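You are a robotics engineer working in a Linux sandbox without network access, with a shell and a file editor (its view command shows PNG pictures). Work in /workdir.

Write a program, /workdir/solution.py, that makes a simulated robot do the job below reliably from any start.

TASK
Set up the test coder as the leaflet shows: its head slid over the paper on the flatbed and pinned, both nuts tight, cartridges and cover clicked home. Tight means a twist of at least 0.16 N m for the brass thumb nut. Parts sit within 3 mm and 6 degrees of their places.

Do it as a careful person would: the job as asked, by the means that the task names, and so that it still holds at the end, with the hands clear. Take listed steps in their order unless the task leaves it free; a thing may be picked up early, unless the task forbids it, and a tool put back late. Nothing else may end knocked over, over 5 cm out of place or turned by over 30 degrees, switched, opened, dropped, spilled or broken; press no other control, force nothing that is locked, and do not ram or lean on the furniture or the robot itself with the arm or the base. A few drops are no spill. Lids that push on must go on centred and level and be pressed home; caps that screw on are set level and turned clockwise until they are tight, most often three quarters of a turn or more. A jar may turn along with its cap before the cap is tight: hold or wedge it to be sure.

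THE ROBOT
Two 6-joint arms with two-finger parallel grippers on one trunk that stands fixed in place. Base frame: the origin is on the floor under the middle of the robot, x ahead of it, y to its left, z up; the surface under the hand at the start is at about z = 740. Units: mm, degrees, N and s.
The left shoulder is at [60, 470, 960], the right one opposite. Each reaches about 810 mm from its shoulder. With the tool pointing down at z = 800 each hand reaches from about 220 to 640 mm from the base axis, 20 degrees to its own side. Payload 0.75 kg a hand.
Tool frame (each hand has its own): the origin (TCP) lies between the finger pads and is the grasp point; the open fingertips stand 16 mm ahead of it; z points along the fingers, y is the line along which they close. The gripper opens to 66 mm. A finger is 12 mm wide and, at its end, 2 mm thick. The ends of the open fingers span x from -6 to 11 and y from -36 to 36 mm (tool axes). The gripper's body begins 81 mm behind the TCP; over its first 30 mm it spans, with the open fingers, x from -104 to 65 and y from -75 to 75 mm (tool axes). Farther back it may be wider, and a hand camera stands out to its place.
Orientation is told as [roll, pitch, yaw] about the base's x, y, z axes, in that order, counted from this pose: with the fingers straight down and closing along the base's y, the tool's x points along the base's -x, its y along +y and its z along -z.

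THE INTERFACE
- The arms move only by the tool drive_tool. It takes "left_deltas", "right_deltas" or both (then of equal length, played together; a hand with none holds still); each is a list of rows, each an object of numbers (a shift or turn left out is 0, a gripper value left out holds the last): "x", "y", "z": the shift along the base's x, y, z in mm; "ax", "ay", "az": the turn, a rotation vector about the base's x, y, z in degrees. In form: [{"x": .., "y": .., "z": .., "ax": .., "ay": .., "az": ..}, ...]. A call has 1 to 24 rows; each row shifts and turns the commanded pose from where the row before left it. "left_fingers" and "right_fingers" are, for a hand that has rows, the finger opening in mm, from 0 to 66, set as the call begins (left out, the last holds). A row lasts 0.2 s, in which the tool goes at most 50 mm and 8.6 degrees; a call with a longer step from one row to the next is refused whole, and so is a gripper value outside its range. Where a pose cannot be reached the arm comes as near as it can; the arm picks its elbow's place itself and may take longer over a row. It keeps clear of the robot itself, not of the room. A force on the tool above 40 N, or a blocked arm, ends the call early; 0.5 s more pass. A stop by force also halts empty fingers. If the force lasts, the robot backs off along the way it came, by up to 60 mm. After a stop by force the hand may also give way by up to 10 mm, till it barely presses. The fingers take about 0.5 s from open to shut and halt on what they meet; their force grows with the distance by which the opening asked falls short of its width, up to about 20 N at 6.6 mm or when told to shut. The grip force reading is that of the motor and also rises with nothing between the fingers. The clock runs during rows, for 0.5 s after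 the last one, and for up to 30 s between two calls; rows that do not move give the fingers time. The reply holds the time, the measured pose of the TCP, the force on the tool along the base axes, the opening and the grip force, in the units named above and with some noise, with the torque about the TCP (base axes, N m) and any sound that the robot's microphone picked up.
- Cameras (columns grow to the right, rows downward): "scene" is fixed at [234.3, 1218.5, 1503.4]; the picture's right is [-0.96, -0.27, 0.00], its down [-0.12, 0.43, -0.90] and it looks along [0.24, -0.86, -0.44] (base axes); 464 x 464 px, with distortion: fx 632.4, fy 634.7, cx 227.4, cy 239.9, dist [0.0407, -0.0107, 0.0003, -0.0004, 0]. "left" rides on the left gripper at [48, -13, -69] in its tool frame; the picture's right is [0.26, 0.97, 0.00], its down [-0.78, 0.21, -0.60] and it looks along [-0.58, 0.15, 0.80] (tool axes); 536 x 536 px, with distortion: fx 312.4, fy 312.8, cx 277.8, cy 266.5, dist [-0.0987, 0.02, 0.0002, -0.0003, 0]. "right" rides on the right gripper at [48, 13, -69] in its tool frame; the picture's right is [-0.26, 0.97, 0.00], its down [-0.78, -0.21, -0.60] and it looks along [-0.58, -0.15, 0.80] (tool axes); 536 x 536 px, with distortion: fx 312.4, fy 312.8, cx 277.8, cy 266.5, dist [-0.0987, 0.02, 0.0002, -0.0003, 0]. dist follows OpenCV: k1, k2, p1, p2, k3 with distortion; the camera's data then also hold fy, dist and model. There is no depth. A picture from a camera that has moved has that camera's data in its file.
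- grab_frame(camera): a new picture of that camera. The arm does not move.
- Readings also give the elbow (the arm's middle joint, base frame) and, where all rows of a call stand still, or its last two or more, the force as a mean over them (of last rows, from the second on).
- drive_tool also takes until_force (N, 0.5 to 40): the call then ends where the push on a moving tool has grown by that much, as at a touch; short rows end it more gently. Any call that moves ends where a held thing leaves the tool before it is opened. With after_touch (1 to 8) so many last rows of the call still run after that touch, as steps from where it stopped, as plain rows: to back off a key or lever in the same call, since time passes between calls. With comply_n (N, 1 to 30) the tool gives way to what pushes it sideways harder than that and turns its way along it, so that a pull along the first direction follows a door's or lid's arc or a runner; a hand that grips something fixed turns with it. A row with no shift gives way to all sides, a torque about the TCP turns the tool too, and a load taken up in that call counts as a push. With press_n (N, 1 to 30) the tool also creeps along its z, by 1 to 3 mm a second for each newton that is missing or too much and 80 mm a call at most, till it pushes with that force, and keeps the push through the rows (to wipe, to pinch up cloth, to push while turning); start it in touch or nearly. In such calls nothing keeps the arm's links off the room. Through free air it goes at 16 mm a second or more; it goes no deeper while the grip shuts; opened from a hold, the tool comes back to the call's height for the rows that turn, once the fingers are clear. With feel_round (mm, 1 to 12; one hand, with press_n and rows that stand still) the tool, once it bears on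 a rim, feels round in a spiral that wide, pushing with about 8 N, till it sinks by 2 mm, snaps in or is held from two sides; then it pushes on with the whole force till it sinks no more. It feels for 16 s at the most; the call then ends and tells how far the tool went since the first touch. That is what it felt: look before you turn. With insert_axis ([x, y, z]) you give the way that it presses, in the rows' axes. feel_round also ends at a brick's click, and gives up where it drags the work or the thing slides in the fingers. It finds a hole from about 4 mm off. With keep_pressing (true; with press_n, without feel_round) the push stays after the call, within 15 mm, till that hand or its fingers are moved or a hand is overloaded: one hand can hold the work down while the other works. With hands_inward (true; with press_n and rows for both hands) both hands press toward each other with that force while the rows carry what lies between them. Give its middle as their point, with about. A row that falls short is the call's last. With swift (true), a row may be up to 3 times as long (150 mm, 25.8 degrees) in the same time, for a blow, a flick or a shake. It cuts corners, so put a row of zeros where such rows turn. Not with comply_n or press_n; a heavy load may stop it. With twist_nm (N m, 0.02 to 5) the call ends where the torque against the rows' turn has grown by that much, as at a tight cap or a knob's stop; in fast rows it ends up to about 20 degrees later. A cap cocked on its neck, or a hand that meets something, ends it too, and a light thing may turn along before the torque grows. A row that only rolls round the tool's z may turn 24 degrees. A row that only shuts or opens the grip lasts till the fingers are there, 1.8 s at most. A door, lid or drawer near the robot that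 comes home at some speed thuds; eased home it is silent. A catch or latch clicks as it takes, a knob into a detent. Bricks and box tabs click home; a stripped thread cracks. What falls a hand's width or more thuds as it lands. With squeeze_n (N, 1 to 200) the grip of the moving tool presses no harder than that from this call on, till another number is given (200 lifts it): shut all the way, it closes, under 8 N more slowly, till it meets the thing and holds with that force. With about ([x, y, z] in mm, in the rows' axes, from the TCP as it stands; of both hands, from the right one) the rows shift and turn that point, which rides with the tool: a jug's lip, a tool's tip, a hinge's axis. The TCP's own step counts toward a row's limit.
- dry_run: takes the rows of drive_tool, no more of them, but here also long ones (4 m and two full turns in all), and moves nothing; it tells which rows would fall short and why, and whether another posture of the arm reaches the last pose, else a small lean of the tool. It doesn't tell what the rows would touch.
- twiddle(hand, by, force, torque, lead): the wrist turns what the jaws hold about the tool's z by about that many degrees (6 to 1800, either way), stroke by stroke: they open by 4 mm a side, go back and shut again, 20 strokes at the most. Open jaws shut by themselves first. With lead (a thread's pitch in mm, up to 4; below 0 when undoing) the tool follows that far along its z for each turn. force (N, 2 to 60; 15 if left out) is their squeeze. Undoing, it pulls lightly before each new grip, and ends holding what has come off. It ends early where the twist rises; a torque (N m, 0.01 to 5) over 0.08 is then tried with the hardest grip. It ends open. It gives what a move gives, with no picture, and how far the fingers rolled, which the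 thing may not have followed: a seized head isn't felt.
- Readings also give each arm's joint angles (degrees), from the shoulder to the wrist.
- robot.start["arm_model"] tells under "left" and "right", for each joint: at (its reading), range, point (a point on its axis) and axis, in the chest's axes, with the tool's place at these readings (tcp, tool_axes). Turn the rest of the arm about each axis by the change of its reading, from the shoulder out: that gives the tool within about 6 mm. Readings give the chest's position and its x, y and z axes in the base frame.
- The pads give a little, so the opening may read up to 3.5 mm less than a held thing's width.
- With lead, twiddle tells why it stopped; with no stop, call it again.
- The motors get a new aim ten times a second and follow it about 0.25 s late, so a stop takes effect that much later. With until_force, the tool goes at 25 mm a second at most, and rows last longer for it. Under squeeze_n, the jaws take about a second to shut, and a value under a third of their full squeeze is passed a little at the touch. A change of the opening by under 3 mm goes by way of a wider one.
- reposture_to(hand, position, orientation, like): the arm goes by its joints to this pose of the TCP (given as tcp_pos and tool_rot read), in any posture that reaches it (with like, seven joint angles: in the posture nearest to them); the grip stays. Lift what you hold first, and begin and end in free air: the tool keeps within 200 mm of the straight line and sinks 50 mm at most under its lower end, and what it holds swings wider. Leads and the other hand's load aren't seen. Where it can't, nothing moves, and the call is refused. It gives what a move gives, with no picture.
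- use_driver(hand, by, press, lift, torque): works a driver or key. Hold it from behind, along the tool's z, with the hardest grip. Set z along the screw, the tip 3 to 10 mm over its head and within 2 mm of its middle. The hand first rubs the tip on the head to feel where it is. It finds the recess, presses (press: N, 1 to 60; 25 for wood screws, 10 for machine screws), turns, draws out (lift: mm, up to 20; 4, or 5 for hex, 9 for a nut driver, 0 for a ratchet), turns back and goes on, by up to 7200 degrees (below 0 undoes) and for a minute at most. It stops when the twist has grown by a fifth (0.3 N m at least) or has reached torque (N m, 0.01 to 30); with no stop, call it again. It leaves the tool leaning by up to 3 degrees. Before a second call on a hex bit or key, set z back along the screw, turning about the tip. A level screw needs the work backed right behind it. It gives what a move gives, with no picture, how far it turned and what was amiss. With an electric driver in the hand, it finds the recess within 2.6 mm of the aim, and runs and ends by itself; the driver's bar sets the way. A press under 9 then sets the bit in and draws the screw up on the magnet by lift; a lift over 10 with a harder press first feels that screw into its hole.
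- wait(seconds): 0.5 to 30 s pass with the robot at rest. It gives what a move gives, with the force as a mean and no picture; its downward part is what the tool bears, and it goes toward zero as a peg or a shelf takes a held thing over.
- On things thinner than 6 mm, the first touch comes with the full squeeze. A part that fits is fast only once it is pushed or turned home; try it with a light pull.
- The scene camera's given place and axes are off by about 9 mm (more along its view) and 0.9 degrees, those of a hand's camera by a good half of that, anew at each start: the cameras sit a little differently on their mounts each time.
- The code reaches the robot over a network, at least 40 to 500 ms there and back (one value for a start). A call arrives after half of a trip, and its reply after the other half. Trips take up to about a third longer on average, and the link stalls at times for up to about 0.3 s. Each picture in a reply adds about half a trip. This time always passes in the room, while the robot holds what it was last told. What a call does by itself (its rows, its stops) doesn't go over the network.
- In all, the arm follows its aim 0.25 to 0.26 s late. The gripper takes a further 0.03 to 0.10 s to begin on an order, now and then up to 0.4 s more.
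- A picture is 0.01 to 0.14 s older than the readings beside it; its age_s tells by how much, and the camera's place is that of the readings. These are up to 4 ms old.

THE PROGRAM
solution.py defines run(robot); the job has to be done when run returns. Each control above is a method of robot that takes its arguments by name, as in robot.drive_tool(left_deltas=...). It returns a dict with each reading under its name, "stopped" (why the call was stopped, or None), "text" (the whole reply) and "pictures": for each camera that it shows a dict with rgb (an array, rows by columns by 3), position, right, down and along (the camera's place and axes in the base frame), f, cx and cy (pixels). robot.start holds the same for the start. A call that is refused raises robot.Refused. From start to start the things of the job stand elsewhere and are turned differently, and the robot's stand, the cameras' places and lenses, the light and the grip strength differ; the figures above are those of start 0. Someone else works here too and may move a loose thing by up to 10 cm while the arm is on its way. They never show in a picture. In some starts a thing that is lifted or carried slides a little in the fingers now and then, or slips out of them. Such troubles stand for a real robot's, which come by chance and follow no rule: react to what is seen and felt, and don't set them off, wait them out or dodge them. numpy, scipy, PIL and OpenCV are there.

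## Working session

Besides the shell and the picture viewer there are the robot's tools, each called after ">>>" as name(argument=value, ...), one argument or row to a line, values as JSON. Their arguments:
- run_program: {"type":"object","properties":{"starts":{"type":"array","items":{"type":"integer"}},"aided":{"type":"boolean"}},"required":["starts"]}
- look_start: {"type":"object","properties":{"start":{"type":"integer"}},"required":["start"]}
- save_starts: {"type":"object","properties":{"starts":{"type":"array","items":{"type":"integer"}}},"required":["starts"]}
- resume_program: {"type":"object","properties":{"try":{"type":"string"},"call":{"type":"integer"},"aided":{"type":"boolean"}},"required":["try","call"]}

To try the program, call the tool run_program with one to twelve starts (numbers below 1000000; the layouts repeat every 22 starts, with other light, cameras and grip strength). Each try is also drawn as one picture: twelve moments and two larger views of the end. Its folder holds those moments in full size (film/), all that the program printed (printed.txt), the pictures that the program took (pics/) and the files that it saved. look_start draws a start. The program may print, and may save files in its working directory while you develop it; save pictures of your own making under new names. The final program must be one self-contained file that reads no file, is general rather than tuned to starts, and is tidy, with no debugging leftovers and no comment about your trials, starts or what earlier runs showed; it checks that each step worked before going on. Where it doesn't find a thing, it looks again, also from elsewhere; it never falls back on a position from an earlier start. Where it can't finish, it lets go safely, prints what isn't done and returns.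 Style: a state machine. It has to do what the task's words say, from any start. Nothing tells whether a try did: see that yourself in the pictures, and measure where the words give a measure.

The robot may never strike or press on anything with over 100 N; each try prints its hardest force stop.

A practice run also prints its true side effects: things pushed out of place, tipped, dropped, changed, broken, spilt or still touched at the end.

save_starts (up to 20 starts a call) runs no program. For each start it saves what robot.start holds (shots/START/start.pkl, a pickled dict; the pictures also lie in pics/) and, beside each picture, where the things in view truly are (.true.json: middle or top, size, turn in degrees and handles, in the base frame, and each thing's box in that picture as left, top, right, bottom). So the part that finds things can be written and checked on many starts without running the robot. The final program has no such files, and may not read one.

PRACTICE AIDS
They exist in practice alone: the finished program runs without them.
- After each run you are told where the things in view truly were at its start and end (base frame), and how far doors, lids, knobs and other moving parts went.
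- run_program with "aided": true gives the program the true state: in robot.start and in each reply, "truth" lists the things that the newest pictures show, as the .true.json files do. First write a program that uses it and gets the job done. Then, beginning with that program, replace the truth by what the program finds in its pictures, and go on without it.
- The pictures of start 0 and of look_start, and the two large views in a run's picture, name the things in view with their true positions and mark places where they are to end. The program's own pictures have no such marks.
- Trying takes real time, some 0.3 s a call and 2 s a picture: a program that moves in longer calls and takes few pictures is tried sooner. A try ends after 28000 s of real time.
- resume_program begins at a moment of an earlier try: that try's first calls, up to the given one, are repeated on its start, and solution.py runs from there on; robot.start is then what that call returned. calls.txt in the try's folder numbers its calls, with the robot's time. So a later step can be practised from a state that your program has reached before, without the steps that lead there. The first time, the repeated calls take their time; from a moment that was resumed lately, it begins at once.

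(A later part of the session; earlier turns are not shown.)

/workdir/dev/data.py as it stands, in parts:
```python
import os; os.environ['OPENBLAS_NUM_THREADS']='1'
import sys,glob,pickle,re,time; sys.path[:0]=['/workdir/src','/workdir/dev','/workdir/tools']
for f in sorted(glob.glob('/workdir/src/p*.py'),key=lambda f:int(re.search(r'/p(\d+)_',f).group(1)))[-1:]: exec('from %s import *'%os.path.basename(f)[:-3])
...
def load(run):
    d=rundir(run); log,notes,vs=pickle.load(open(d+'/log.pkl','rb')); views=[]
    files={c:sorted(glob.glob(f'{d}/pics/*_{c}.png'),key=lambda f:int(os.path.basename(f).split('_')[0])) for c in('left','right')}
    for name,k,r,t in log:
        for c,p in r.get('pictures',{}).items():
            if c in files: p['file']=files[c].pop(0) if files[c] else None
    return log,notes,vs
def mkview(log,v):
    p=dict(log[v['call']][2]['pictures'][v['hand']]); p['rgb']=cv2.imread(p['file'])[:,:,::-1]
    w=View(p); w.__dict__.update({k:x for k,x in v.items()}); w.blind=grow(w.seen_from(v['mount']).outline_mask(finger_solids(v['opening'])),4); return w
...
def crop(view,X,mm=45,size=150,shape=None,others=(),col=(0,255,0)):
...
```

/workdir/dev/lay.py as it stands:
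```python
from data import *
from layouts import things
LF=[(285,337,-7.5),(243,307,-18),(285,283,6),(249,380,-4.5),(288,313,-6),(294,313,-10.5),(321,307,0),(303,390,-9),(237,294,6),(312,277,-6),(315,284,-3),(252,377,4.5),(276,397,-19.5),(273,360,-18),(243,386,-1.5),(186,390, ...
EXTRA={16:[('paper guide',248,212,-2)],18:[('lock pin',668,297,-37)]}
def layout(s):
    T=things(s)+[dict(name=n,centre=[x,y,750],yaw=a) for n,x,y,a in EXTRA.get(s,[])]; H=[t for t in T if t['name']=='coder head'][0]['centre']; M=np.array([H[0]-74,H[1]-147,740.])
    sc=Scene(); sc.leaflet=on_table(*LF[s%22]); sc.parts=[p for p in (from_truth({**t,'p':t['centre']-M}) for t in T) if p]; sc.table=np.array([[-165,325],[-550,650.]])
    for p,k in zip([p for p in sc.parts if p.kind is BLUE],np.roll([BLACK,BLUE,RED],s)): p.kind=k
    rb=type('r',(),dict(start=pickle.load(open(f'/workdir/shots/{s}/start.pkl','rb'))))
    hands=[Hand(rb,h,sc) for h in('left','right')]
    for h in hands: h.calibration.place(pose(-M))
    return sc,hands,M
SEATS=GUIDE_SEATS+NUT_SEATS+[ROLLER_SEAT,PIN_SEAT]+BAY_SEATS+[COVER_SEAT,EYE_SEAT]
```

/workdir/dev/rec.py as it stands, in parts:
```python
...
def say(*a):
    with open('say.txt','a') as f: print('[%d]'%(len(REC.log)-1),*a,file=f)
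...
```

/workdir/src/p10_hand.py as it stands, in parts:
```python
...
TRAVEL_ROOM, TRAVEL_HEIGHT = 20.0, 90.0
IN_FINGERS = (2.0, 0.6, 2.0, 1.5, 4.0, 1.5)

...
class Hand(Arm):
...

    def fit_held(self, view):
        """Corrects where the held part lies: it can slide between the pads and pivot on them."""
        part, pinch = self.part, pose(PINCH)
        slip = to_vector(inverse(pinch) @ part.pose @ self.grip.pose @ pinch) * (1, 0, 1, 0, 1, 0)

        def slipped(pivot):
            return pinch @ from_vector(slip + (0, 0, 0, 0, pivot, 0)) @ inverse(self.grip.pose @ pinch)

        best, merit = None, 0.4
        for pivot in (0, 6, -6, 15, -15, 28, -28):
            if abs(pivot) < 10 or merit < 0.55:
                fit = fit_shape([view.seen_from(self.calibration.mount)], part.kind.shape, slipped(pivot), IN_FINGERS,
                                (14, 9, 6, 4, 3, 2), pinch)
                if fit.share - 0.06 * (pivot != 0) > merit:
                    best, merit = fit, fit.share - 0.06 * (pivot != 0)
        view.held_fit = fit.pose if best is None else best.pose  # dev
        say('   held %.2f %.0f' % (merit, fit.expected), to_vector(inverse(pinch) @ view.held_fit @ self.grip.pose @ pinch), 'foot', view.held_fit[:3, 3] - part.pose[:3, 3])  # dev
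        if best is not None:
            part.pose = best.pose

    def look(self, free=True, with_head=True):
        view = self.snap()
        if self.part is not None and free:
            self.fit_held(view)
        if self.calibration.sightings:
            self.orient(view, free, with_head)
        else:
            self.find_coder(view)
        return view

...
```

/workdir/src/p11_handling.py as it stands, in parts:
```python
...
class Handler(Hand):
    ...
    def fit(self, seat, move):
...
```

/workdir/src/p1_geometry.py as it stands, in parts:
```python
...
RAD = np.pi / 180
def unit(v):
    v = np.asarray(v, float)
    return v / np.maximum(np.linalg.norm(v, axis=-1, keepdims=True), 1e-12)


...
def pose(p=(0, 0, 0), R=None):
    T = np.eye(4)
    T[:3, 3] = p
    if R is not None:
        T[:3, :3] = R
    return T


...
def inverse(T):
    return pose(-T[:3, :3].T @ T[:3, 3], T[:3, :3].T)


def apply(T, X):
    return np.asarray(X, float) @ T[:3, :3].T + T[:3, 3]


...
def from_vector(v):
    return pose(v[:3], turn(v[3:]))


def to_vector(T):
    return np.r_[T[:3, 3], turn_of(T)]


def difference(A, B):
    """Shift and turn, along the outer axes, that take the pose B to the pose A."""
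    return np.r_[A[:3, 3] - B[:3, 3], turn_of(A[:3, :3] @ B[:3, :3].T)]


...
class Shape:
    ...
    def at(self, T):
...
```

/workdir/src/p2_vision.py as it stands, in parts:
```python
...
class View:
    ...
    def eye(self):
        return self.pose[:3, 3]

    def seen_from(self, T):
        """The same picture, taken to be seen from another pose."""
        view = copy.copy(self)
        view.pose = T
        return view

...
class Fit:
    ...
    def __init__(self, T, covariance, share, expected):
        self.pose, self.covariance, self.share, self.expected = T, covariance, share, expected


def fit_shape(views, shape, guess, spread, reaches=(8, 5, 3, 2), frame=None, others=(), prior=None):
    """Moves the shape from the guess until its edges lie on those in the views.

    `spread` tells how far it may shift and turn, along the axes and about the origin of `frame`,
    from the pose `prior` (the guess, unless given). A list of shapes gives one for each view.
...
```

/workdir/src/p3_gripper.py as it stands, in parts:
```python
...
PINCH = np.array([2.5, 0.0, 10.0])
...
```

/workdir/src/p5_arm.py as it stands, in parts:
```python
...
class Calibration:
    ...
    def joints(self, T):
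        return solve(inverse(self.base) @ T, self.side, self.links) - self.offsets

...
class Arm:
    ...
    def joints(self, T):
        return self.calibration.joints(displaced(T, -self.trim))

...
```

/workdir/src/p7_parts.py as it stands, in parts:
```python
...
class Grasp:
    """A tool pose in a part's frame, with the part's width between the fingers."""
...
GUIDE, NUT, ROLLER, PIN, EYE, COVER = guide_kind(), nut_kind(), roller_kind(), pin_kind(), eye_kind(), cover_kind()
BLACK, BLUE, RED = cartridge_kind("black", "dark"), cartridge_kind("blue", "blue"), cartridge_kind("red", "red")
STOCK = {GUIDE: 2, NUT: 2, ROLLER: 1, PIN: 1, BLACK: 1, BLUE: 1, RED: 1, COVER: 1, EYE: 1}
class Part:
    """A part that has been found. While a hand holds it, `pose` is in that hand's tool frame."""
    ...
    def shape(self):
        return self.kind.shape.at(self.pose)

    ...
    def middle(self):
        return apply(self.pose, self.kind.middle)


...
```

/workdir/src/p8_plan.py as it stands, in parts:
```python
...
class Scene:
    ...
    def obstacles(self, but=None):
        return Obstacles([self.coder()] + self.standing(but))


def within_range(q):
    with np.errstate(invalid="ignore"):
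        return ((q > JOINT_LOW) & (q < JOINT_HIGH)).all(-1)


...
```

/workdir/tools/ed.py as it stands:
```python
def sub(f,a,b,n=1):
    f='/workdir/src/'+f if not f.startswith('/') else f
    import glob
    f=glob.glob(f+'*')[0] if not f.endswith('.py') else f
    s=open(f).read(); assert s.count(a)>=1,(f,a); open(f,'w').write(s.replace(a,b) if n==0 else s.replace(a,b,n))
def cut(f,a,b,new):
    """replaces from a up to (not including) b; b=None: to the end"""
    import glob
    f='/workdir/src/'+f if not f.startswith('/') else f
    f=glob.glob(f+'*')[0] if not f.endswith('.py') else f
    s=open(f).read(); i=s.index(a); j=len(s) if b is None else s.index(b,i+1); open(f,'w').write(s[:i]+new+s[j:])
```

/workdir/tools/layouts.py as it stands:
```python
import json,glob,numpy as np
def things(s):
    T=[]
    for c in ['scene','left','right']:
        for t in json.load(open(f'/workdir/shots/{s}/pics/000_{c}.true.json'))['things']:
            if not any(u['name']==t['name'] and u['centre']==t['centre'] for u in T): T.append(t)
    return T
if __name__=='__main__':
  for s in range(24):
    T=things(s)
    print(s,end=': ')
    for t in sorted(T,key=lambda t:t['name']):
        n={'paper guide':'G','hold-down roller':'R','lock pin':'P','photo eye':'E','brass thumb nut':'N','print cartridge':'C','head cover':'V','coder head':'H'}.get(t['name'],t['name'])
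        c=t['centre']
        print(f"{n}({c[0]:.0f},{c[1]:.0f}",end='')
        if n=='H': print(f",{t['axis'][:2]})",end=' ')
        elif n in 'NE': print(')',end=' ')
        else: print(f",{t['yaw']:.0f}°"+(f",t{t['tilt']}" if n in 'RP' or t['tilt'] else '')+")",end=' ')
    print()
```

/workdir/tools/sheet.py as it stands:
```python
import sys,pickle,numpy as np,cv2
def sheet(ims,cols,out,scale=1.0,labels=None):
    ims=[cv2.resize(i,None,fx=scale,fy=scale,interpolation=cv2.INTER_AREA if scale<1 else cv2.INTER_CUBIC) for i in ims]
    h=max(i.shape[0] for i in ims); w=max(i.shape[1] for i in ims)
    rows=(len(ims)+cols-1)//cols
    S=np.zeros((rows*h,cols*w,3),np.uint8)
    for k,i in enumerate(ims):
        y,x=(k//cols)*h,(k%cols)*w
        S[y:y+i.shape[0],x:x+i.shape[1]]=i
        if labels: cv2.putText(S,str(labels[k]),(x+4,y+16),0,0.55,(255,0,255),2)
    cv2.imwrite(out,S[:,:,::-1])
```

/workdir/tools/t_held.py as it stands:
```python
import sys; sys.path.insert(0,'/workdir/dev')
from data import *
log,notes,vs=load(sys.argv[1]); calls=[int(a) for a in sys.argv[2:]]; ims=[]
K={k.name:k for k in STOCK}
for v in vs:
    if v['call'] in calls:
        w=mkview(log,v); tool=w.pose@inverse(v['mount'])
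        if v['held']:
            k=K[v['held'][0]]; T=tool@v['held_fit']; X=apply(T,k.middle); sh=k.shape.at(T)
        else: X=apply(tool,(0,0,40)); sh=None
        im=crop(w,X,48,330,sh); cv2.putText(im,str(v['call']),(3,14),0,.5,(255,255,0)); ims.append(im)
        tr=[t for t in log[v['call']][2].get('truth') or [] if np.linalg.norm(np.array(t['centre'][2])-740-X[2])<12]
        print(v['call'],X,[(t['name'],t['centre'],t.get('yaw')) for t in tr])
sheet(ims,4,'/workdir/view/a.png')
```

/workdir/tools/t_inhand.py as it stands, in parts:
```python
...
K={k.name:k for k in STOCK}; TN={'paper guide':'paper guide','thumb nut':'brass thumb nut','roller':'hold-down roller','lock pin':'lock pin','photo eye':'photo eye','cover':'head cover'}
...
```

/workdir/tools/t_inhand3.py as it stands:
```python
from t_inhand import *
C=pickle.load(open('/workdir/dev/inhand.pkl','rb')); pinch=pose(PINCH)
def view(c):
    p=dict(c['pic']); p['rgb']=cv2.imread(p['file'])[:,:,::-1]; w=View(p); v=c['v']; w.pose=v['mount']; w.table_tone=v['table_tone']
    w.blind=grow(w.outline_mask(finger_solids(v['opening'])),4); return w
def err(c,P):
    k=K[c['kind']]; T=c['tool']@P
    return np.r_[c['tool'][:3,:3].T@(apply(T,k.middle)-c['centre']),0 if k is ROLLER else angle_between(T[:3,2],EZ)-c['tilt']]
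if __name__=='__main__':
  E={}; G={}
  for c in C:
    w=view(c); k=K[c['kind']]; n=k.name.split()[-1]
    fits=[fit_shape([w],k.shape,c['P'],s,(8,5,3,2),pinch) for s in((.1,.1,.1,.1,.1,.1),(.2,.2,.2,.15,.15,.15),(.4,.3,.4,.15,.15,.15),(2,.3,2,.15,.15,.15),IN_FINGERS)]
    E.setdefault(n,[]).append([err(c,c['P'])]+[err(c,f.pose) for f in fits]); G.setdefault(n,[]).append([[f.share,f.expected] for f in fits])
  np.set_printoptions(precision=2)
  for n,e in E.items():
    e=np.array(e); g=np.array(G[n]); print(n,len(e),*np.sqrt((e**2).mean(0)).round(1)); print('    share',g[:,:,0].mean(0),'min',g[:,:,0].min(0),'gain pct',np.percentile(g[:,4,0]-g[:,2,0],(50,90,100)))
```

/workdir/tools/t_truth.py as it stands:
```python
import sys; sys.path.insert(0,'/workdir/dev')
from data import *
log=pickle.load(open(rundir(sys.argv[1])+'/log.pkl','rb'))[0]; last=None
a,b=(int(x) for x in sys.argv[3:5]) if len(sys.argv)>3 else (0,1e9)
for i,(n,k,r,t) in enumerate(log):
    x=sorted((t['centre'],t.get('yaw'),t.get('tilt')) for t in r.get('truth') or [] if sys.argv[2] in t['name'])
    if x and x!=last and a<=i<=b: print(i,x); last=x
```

```bash
cd /workdir; PYTHONPATH=tools python3 - <<'E'
from ed import *
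sub('p2_','''        self.pose, self.covariance, self.share, self.expected = T, covariance, share, expected
''','''        self.pose, self.covariance, self.share, self.expected = T, covariance, share, expected
        self.evidence = expected * (share - 0.4)


def likeliest(fits):
    return max(fits, key=lambda fit: fit.evidence)
''')
cut('p10_','    def fit_held(self, view):','    def look(self','''    def fit_held(self, view):
        """Corrects where the held part lies. It can slide between the pads; a pivot needs clear proof."""
        part, pinch, views = self.part, pose(PINCH), [view.seen_from(self.calibration.mount)]
        slip = to_vector(inverse(pinch) @ part.pose @ self.grip.pose @ pinch) * (1, 0, 1, 0, 1, 0)

        def fitted(x, z, pivot, spread):
            guess = pinch @ from_vector(slip + (x, 0, z, 0, pivot, 0)) @ inverse(self.grip.pose @ pinch)
            return fit_shape(views, part.kind.shape, guess, spread, (8, 5, 3, 2), pinch)

        best = fitted(0, 0, 0, SLIDING)
        slid = likeliest(fitted(x, z, 0, SLIDING) for x in (-4, 0, 4) for z in (-4, 0, 4, 8))
        best = slid if slid.evidence > best.evidence + 0.05 * best.expected + 1 else best
        pivoted = likeliest(fitted(0, z, pivot, PIVOTING) for pivot in (0, 7, -7, 15, -15, 28, -28) for z in (0, 5))
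        if pivoted.evidence > best.evidence + 0.1 * best.expected + 1 and np.linalg.norm(difference(pivoted.pose, best.pose)[3:]) > 3.5:
            best = pivoted
        view.held_fit = best.pose  # dev
        say('   held %.2f %.0f' % (best.share, best.expected), to_vector(inverse(pinch) @ view.held_fit @ self.grip.pose @ pinch), 'foot', view.held_fit[:3, 3] - part.pose[:3, 3])  # dev
        if best.share > 0.45:
            part.pose = best.pose

''')
sub('p10_','IN_FINGERS = (2.0, 0.6, 2.0, 1.5, 4.0, 1.5)','SLIDING, PIVOTING = (0.8, 0.3, 0.8, 0.15, 0.15, 0.15), (2.0, 0.3, 2.0, 0.3, 3.0, 0.3)')
E
cat > tools/t_inhand4.py <<'E'
from t_inhand3 import *
rng=np.random.default_rng(0); np.set_printoptions(precision=1)
for name,tr,pv in (('none',0,0),('slide',5,0),('pivot',0,8),('both',4,14)):
  E={}; t=time.time()
  for c in C[::1 if name=='none' else 3]:
    w=view(c); k=K[c['kind']]; h=Hand.__new__(Hand); a=rng.uniform(0,6.3)
    h.part=Part(k,pinch@from_vector(np.array([tr*np.cos(a),0,tr*np.sin(a),0,pv*rng.choice([-1,1])*(k is not ROLLER),0]))@inverse(pinch)@c['P']); h.grip=Grasp(inverse(h.part.pose),0); h.calibration=type('c',(),dict(mount=w.pose))
    h.fit_held(w); e=err(c,h.part.pose); E.setdefault(k.name.split()[-1],[]).append(e)
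    if name=='none' and (abs(e[3])>2 or abs(e[:3]).max()>3): print('   ',c['run'],c['call'],k.name,e)
  print(name,'%.0fs'%(time.time()-t),*['%s %s bad %d/%d |'%(n,np.median(np.abs(e),0),sum((np.abs(e)>(2,2,3,3)).any(1)),len(e)) for n,e in E.items()])
E
timeout 570 python3 tools/t_inhand4.py
```

```text
    /019_start1 282 roller [-3.1  0.1  0.9  0. ]
    /019_start1 312 lock pin [-1.9  0.3  2.5 -4.1]
    /019_start1 335 black cartridge [-1.9 -1.2  3.1  0.4]
    /019_start1 337 black cartridge [-0.2 -0.4  3.   4.1]
    /019_start1 339 black cartridge [ 0.7 -0.6  2.9  4.3]
    /019_start1 361 blue cartridge [ 1.5 -0.6  2.4  5.7]
    /019_start1 363 blue cartridge [1.8 0.  2.6 6. ]
    019_start11 97 thumb nut [-0.2 -0.7  0.3  5.6]
    019_start11 100 thumb nut [ 1.2  0.3 -0.1  6.4]
    019_start11 199 thumb nut [ 1.3 -0.1 -0.   2.9]
    019_start11 293 roller [4.1 0.7 1.  0. ]
    019_start11 296 roller [ 3.8 -0.1  0.4  0. ]
    019_start12 306 lock pin [-1.7 -0.3  3.6  0.3]
    019_start12 308 lock pin [-1.5 -0.2  3.4 -0. ]
    019_start17 84 thumb nut [ 0.4 -0.3  0.   5.1]
    019_start17 113 thumb nut [-0.3  0.4 -0.7  6. ]
    019_start17 116 thumb nut [ 0.7  0.4 -1.   3.6]
    019_start17 335 roller [-3.4 -0.3  0.4  0. ]
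    018_start10 194 thumb nut [-0.1 -0.1 -1.1 14.6]
    018_start10 197 thumb nut [-0.2  0.5 -2.6 13.5]
    018_start10 282 roller [3.1 0.2 0.  0. ]
    /013_start1 189 lock pin [-1.6 -0.2  2.7 -5.3]
    /013_start1 259 blue cartridge [2.6 0.7 2.2 5.2]
    /013_start1 263 blue cartridge [ 1.4 -0.1  1.6  5. ]
    /013_start1 266 blue cartridge [ 1.5 -0.   1.8  4.9]
    /013_start8 205 lock pin [-1.8 -0.4  3.7 -0. ]
    /013_start8 208 lock pin [-1.4 -0.1  3.4  0.4]
    /013_start9 206 lock pin [-1.3  0.2  3.2 -0. ]
none 241s guide [0.4 0.3 0.5 0.4] bad 4/67 | nut [0.4 0.3 0.3 0.3] bad 7/99 | roller [0.5 0.3 0.5 0. ] bad 6/30 | pin [1.4 0.3 2.3 0.3] bad 8/29 | cartridge [0.4 0.4 0.8 0.3] bad 8/94 | cover [0.3 0.4 0.3 0.4] bad 0/30 | eye [0.4 0.4 0.3 0.4] bad 0/50 |
slide 88s guide [0.5 0.5 0.6 0.4] bad 0/23 | nut [0.6 0.3 0.6 0.2] bad 3/34 | roller [1.4 0.4 0.9 0. ] bad 3/10 | pin [1.  0.2 2.3 0.2] bad 3/9 | cartridge [0.6 0.5 1.  0.2] bad 2/32 | cover [0.3 0.3 0.1 0.4] bad 0/10 | eye [0.6 0.5 0.5 0.4] bad 0/15 |
pivot 96s guide [0.5 0.5 0.4 0.3] bad 2/23 | nut [0.5 0.3 0.4 1. ] bad 5/34 | roller [0.8 0.3 0.6 0. ] bad 1/10 | pin [1.1 0.3 1.8 1.7] bad 4/9 | cartridge [0.5 0.6 1.  0.5] bad 3/32 | cover [0.2 0.3 0.2 0.4] bad 0/10 | eye [0.5 0.6 0.5 0.5] bad 2/15 |
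both 102s guide [0.7 0.4 0.6 0.7] bad 8/23 | nut [0.7 0.3 0.8 2.5] bad 15/34 | roller [2.4 0.3 0.7 0. ] bad 5/10 | pin [1.5 0.2 2.3 1.3] bad 5/9 | cartridge [1.3 0.5 1.6 2.2] bad 18/32 | cover [0.8 0.3 1.  0.9] bad 5/10 | eye [0.5 0.5 0.5 0.5] bad 3/15 |
```

```bash
cd /workdir; for s in 1 8 9 11 12; do sed -n '/FETCH lock pin/,/FETCH black/p' runs/019_start$s/say.txt | grep -E "sees|TRY|PRESS|FETCH lock|miss3" | cut -c1-110; done; python3 tools/t_held.py 019_start12 302 306 308 | cut -c1-150;  python3 tools/t_truth.py 019_start12 pin 290 314
```

```text
[303] FETCH lock pin right cost 7.0 3.1 direct width 20 lean 38 [ 194.9 -268.3    9.9]
[306]    sees lock pin 0.54 0.63 93 [-0.2 -0.1 -0.   0.  -0.  -0.4]
[309]   pick miss3 [0.7 0.5 0.8]
[320]   TRY lock pin None miss [ 0.1 -0.9  2.8] slid [-0.2  0.9 -4.9] 1.8
[322]   PRESS 4 [ 0.5  1.9 -0.5] 4.5 False
[326]    sees lock pin 0.25 0.53 53 [ 0.4  0.4 -0.   0.   0.   0.1]
[313] FETCH lock pin right cost 7.3 2.6 direct width 20 lean 30 [-117.6 -170.6    9.8]
[316]    sees lock pin 0.63 0.69 87 [ 0.1  1.3 -0.   0.   0.  -0.8]
[319]   pick miss3 [ 0.7 -0.2  0.4]
[330]   TRY lock pin None miss [-0.5 -0.6  2.5] slid [-0.2 -1.  -8. ] 1.6
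[332]   PRESS 4 [ 0.   0.4 -1.3] 5.2 False
[336]    sees lock pin 0.36 0.75 62 [ 0.6  0.4 -0.1  0.  -0.   4.6]
[462] FETCH lock pin right cost 7.1 3.3 direct width 20 lean 37 [ -83.1 -404.3   10. ]
[465]    sees lock pin 0.80 0.85 60 [ 1.1 -1.6 -0.   0.   0.  -1.2]
[468]   pick miss3 [-0.9 -0.8  0.1]
[479]   TRY lock pin None miss [-2.2 -1.6 -0.9] slid [-0.2 -0.2 -5.1] 1.3
[481]   PRESS 4 [-0.5  0.5 -1.4] 0.3 False
[482]   PRESS 5 [-0.1  0.8 -2.1] 4.6 False
[486]    sees lock pin 0.36 0.75 54 [-0.1 -1.6 -0.1  0.   0.   1.6]
[318] FETCH lock pin right cost 9.2 0.9 staged width 20 lean 0 [-117.2 -259.9   10. ]
[321]    sees lock pin 0.63 0.68 94 [-0.8  0.5 -0.1  0.  -0.   1.6]
[324]   pick miss3 [-1.6 -0.7  0. ]
[333] FETCH lock pin right cost 7.0 3.1 direct width 20 lean 37 [ -60.3 -180.8    9.9]
[336]    sees lock pin 0.57 0.59 94 [ 2.  -0.2 -0.   0.   0.  -3.7]
[339]   pick miss3 [-0.9 -0.8 -0.4]
[350]   TRY lock pin None miss [-1.2  0.   2.9] slid [-0.7  0.1 -7.3] 2.5
[352]   PRESS 4 [1.  0.2 0.4] 6.2 False
[356]    sees lock pin 0.26 0.55 56 [-1.7  0.5 -0.1 -0.  -0.   3.2]
[293] FETCH lock pin right cost 7.7 2.1 direct width 20 lean 22 [ -54.4 -189.6   10. ]
[296]    sees lock pin 0.78 0.85 73 [ 1.  -2.   0.   0.  -0.   2.1]
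[299]   pick miss3 [ 0.3 -0.1  0.7]
[311]   TRY lock pin None miss [-0.7  0.   2.9] slid [ 0.8  0.5 -7.5] 1.3
[313]   PRESS 4 [ 0.7  0.7 -3.4] 1.9 False
[314]   PRESS 5 [ 1.1  1.1 -3.7] 7.2 False
[318]    sees lock pin 0.35 0.73 57 [-1.5 -0.7 -0.1 -0.   0.  -1.1]
302 [ -55.  -193.5   52.8] [('lock pin', [345.0, -191.0, 794.0], 170.0), ('brass thumb nut', [345.0, -61.0, 786.0], 50.0), ('brass thumb nut', [345.0,
306 [116.8  -0.8 165.1] [('lock pin', [514.0, -2.0, 907.0], 104.0)]
308 [114.6  -1.9 155.4] [('lock pin', [512.0, -3.0, 897.0], 104.0)]
290 [([346.0, -189.0, 750.0], 170.0, 90)]
300 [([347.0, -190.0, 750.0], 170.0, 90)]
301 [([345.0, -191.0, 794.0], 170.0, 90)]
303 [([471.0, -144.0, 885.0], -85.0, 98)]
304 [([518.0, -35.0, 946.0], 77.0, 35)]
305 [([514.0, -2.0, 907.0], 104.0, 1)]
307 [([512.0, -3.0, 897.0], 104.0, 3)]
309 [([512.0, -2.0, 893.0], 104.0, 3)]
310 [([512.0, -1.0, 891.0], 104.0, 3)]
311 [([514.0, -1.0, 881.0], 104.0, 2)]
312 [([514.0, -1.0, 866.0], 104.0, 1)]
313 [([514.0, -1.0, 858.0], 104.0, 1)]
314 [([514.0, 0.0, 858.0], 104.0, 1)]
```

View /workdir/view/a.png

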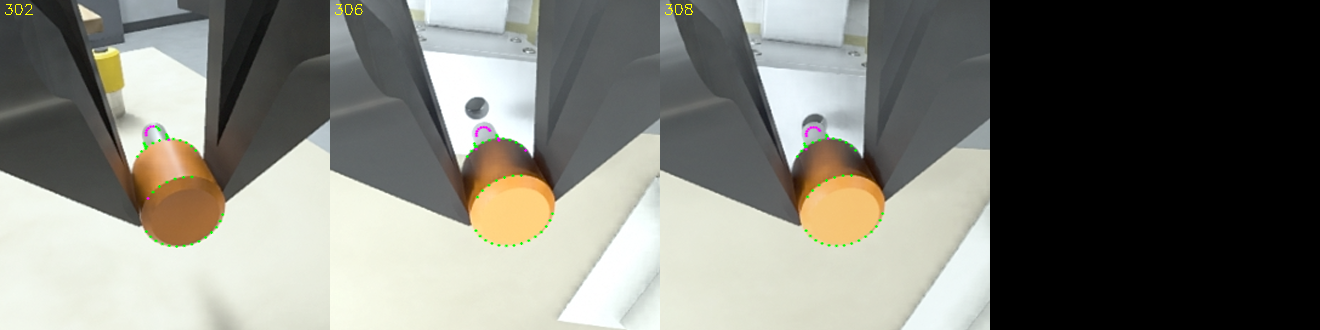

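```bash
cd /workdir; python3 - <<'E'
import sys; sys.path.insert(0,'/workdir/tools')
from layouts import things
seen=set()
for s in (0,1,5):
  for t in things(s):
    if (t['name'],str(t.get('size'))) not in seen: seen.add((t['name'],str(t.get('size')))); print({k:v for k,v in t.items() if k not in('box',)})
E
cat > tools/t_target.py <<'E'
# overlays of the fitted target in the close looks: run:call ...
import sys; sys.path.insert(0,'/workdir/dev')
from data import *
K={k.name:k for k in STOCK}; ims=[]
for a in sys.argv[1:]:
    run,c=a.split(':'); log,notes,vs=load(run); v=[v for v in vs if v['call']==int(c)][0]; w=mkview(log,v); k=K[v['target'][0]]; T=v['target'][1]
    im=crop(w,apply(T,k.middle),k.radius+8,330,k.shape.at(T)); cv2.putText(im,a[-12:],(3,14),0,.5,(255,255,0)); ims.append(im)
sheet(ims,4,'/workdir/view/a.png')
E
python3 tools/t_target.py 019_start1:306 019_start8:316 019_start11:321 019_start11:336 019_start9:465 019_start12:296 019_start8:336 019_start12:318
```

```text
{'name': 'paper guide', 'centre': [455.0, -339.0, 748.0], 'size': [22.0, 56.0, 16.0], 'yaw': -179.0, 'tilt': 0, 'foot_top_z': [740.0, 756.0]}
{'name': 'hold-down roller', 'centre': [512.0, -400.0, 760.0], 'size': [121.0, 22.0, 22.0], 'yaw': -90.0, 'tilt': 15, 'foot_top_z': [746.0, 773.0]}
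{'name': 'lock pin', 'centre': [513.0, -550.0, 750.0], 'size': [20.0, 20.0, 50.0], 'yaw': 41.0, 'tilt': 90, 'foot_top_z': [740.0, 760.0]}
{'name': 'photo eye', 'centre': [323.0, -495.0, 764.0], 'size': [24.0, 24.0, 48.0], 'yaw': 35.0, 'tilt': 0, 'foot_top_z': [740.0, 788.0]}
{'name': 'brass thumb nut', 'centre': [702.0, -384.0, 748.0], 'size': [26.0, 26.0, 17.0], 'yaw': 137.0, 'tilt': 0, 'foot_top_z': [740.0, 757.0]}
{'name': 'print cartridge', 'centre': [548.0, 191.0, 770.0], 'size': [20.0, 40.0, 60.0], 'yaw': -59.0, 'tilt': 0, 'foot_top_z': [740.0, 800.0]}
{'name': 'head cover', 'centre': [376.0, 285.0, 765.0], 'size': [77.0, 49.0, 50.0], 'yaw': 101.0, 'tilt': 0, 'foot_top_z': [740.0, 790.0]}
{'name': 'coder head', 'centre': [524.0, -3.0, 807.0], 'handles': [[484.0, -5.0, 790.0]], 'moves': 'slides', 'axis': [0.0, -1.0, 0.0], 'now': 0.0, 'shut_open': [0.0, 215.0]}
```

View /workdir/view/a.png

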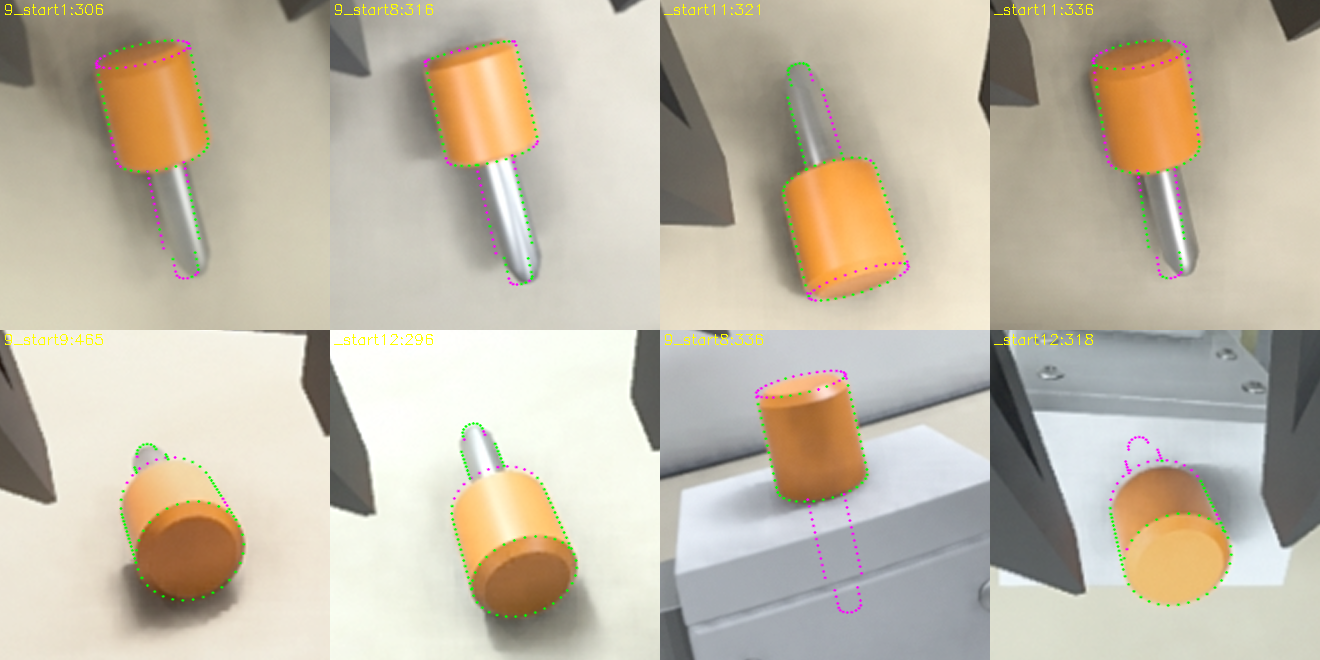

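```bash
cd /workdir; cat > tools/t_exh.py <<'E'
import sys; sys.path.insert(0,'/workdir/dev')
from lay import *
HARD=[(2,BLACK,(221,-31)),(3,PIN,(200,107)),(4,RED,(191,119)),(7,PIN,(198,83)),(13,PIN,(64,-146)),(14,PIN,(199,12)),(16,GUIDE,(248,-119)),(18,PIN,(218,197)),(0,RED,(190,224)),(2,GUIDE,(263,-130)),(6,RED,(230,125)),(15,RED,(205,42))]
R=Rotation.random(150000,random_state=0).as_matrix(); R=R[(R[:,2,2]<-.05)&(np.abs(R[:,2,1])<.62)]
if __name__=='__main__':
 for s,k,xy in [HARD[int(a)] for a in sys.argv[1:]]:
    sc,hands,M=layout(s); p=min(sc.parts,key=lambda p:np.linalg.norm(p.middle[:2]-xy)); k=p.kind
    pts={PIN:[(0,0,38),(0,0,25)],GUIDE:[(0,0,11),(-18,0,11),(18,0,11)]}.get(k,[(0,0,53),(-12,0,53),(12,0,53),(0,0,35)])
    print('L',s,k.name,p.middle,'axis',p.pose[:2,2 if k is PIN else 0])
    for hy in (145.3,0):
      sc.head_y=hy; ob=sc.obstacles(p)
      for h in hands:
        rows=[]
        for pt in pts:
            T=np.tile(np.eye(4),(len(R),1,1)); T[:,:3,:3]=R; T[:,:3,3]=apply(p.pose,pt)-R@(2.5,0,12)
            q=h.calibration.joints(T); ok=np.flatnonzero(within_range(q))
            if not len(ok): continue
            room=np.concatenate([ob.room(h,q[ok[i:i+1500]],40) for i in range(0,len(ok),1500)])
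            y=R[ok,:,1]; tilt=np.abs(np.arcsin(y[:,2]))/RAD; ax=p.pose[:3,2 if k is PIN else 0]; skew=np.abs(np.arcsin(unit(y*(1,1,0))@ax))/RAD
            rows.append(np.c_[room,tilt,skew,np.arccos(-R[ok,2,2])/RAD,q[ok,2],R[ok,2,0]])
        if rows:
            a=np.vstack(rows); out=''
            for t in (8,20,38):
                b=a[(a[:,1]<t)&(a[:,0]>0)]
                out+=' | tilt<%d: '%t+('none, best room %.0f'%a[a[:,1]<t,0].max(initial=-99) if not len(b) else 'n%d room %.0f skew %.0f-%.0f lean %.0f-%.0f'%(len(b),b[:,0].max(),b[:,2].min(),b[:,2].max(),b[:,3].min(),b[:,3].max()))
            print('   head %3.0f'%hy,h.name[0],out,flush=True)
E
(timeout 570 python3 tools/t_exh.py 0 1 2 3 > /tmp/a.txt &  timeout 570 python3 tools/t_exh.py 4 5 6 7 > /tmp/b.txt; wait); cat /tmp/a.txt /tmp/b.txt
```

```text
L 2 black cartridge [221. -31.  30.] axis [-0.6  0.8]
   head 145 l  | tilt<8: none, best room -10 | tilt<20: none, best room -9 | tilt<38: none, best room -8
   head 145 r  | tilt<8: n6 room 2 skew 75-85 lean 36-41 | tilt<20: n17 room 5 skew 70-87 lean 36-58 | tilt<38: n71 room 7 skew 55-89 lean 36-68
   head   0 l  | tilt<8: none, best room -10 | tilt<20: none, best room -9 | tilt<38: none, best room -8
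   head   0 r  | tilt<8: n3 room 2 skew 75-77 lean 40-41 | tilt<20: n14 room 5 skew 70-87 lean 39-58 | tilt<38: n68 room 7 skew 55-89 lean 38-68
L 3 lock pin [200.  107.    9.9] axis [0.6 0.8]
   head 145 r  | tilt<8: none, best room -6 | tilt<20: none, best room -6 | tilt<38: none, best room -6
   head   0 r  | tilt<8: none, best room -4 | tilt<20: none, best room -4 | tilt<38: none, best room -4
L 4 red cartridge [191. 119.  30.] axis [-1.   0.1]
   head 145 l  | tilt<8: none, best room -9 | tilt<20: none, best room -9 | tilt<38: none, best room -9
   head   0 l  | tilt<8: none, best room -9 | tilt<20: none, best room -8 | tilt<38: none, best room -8
L 7 lock pin [198.   83.    9.9] axis [-0.8  0.6]
   head 145 l  | tilt<8: none, best room -9 | tilt<20: none, best room -8 | tilt<38: none, best room -8
   head   0 l  | tilt<8: none, best room -9 | tilt<20: none, best room -5 | tilt<38: none, best room -5
L 13 lock pin [  64.  -146.     9.9] axis [1.  0.1]
   head 145 r  | tilt<8: n535 room 4 skew 57-90 lean 2-46 | tilt<20: n544 room 4 skew 57-90 lean 2-46 | tilt<38: n544 room 4 skew 57-90 lean 2-46
   head   0 r  | tilt<8: n535 room 4 skew 57-90 lean 2-46 | tilt<20: n544 room 4 skew 57-90 lean 2-46 | tilt<38: n544 room 4 skew 57-90 lean 2-46
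L 14 lock pin [199.   12.    9.9] axis [ 0.9 -0.4]
   head 145 r  | tilt<8: none, best room -9 | tilt<20: none, best room -6 | tilt<38: none, best room -6
   head   0 r  | tilt<8: none, best room -9 | tilt<20: none, best room -7 | tilt<38: none, best room -7
L 16 paper guide [ 248. -119.    8.] axis [-0.4  0.9]
   head 145 l  | tilt<8: n1 room 0 skew 61-61 lean 39-39 | tilt<20: n1 room 0 skew 61-61 lean 39-39 | tilt<38: n1 room 0 skew 61-61 lean 39-39
   head   0 l  | tilt<8: n1 room 0 skew 61-61 lean 39-39 | tilt<20: n1 room 0 skew 61-61 lean 39-39 | tilt<38: n1 room 0 skew 61-61 lean 39-39
L 18 lock pin [218.  197.    9.9] axis [-0.6 -0.8]
   head 145 l  | tilt<8: n3 room 1 skew 75-77 lean 12-13 | tilt<20: n3 room 1 skew 75-77 lean 12-13 | tilt<38: n3 room 1 skew 75-77 lean 12-13
   head   0 l  | tilt<8: n6 room 2 skew 75-88 lean 12-18 | tilt<20: n6 room 2 skew 75-88 lean 12-18 | tilt<38: n6 room 2 skew 75-88 lean 12-18
```

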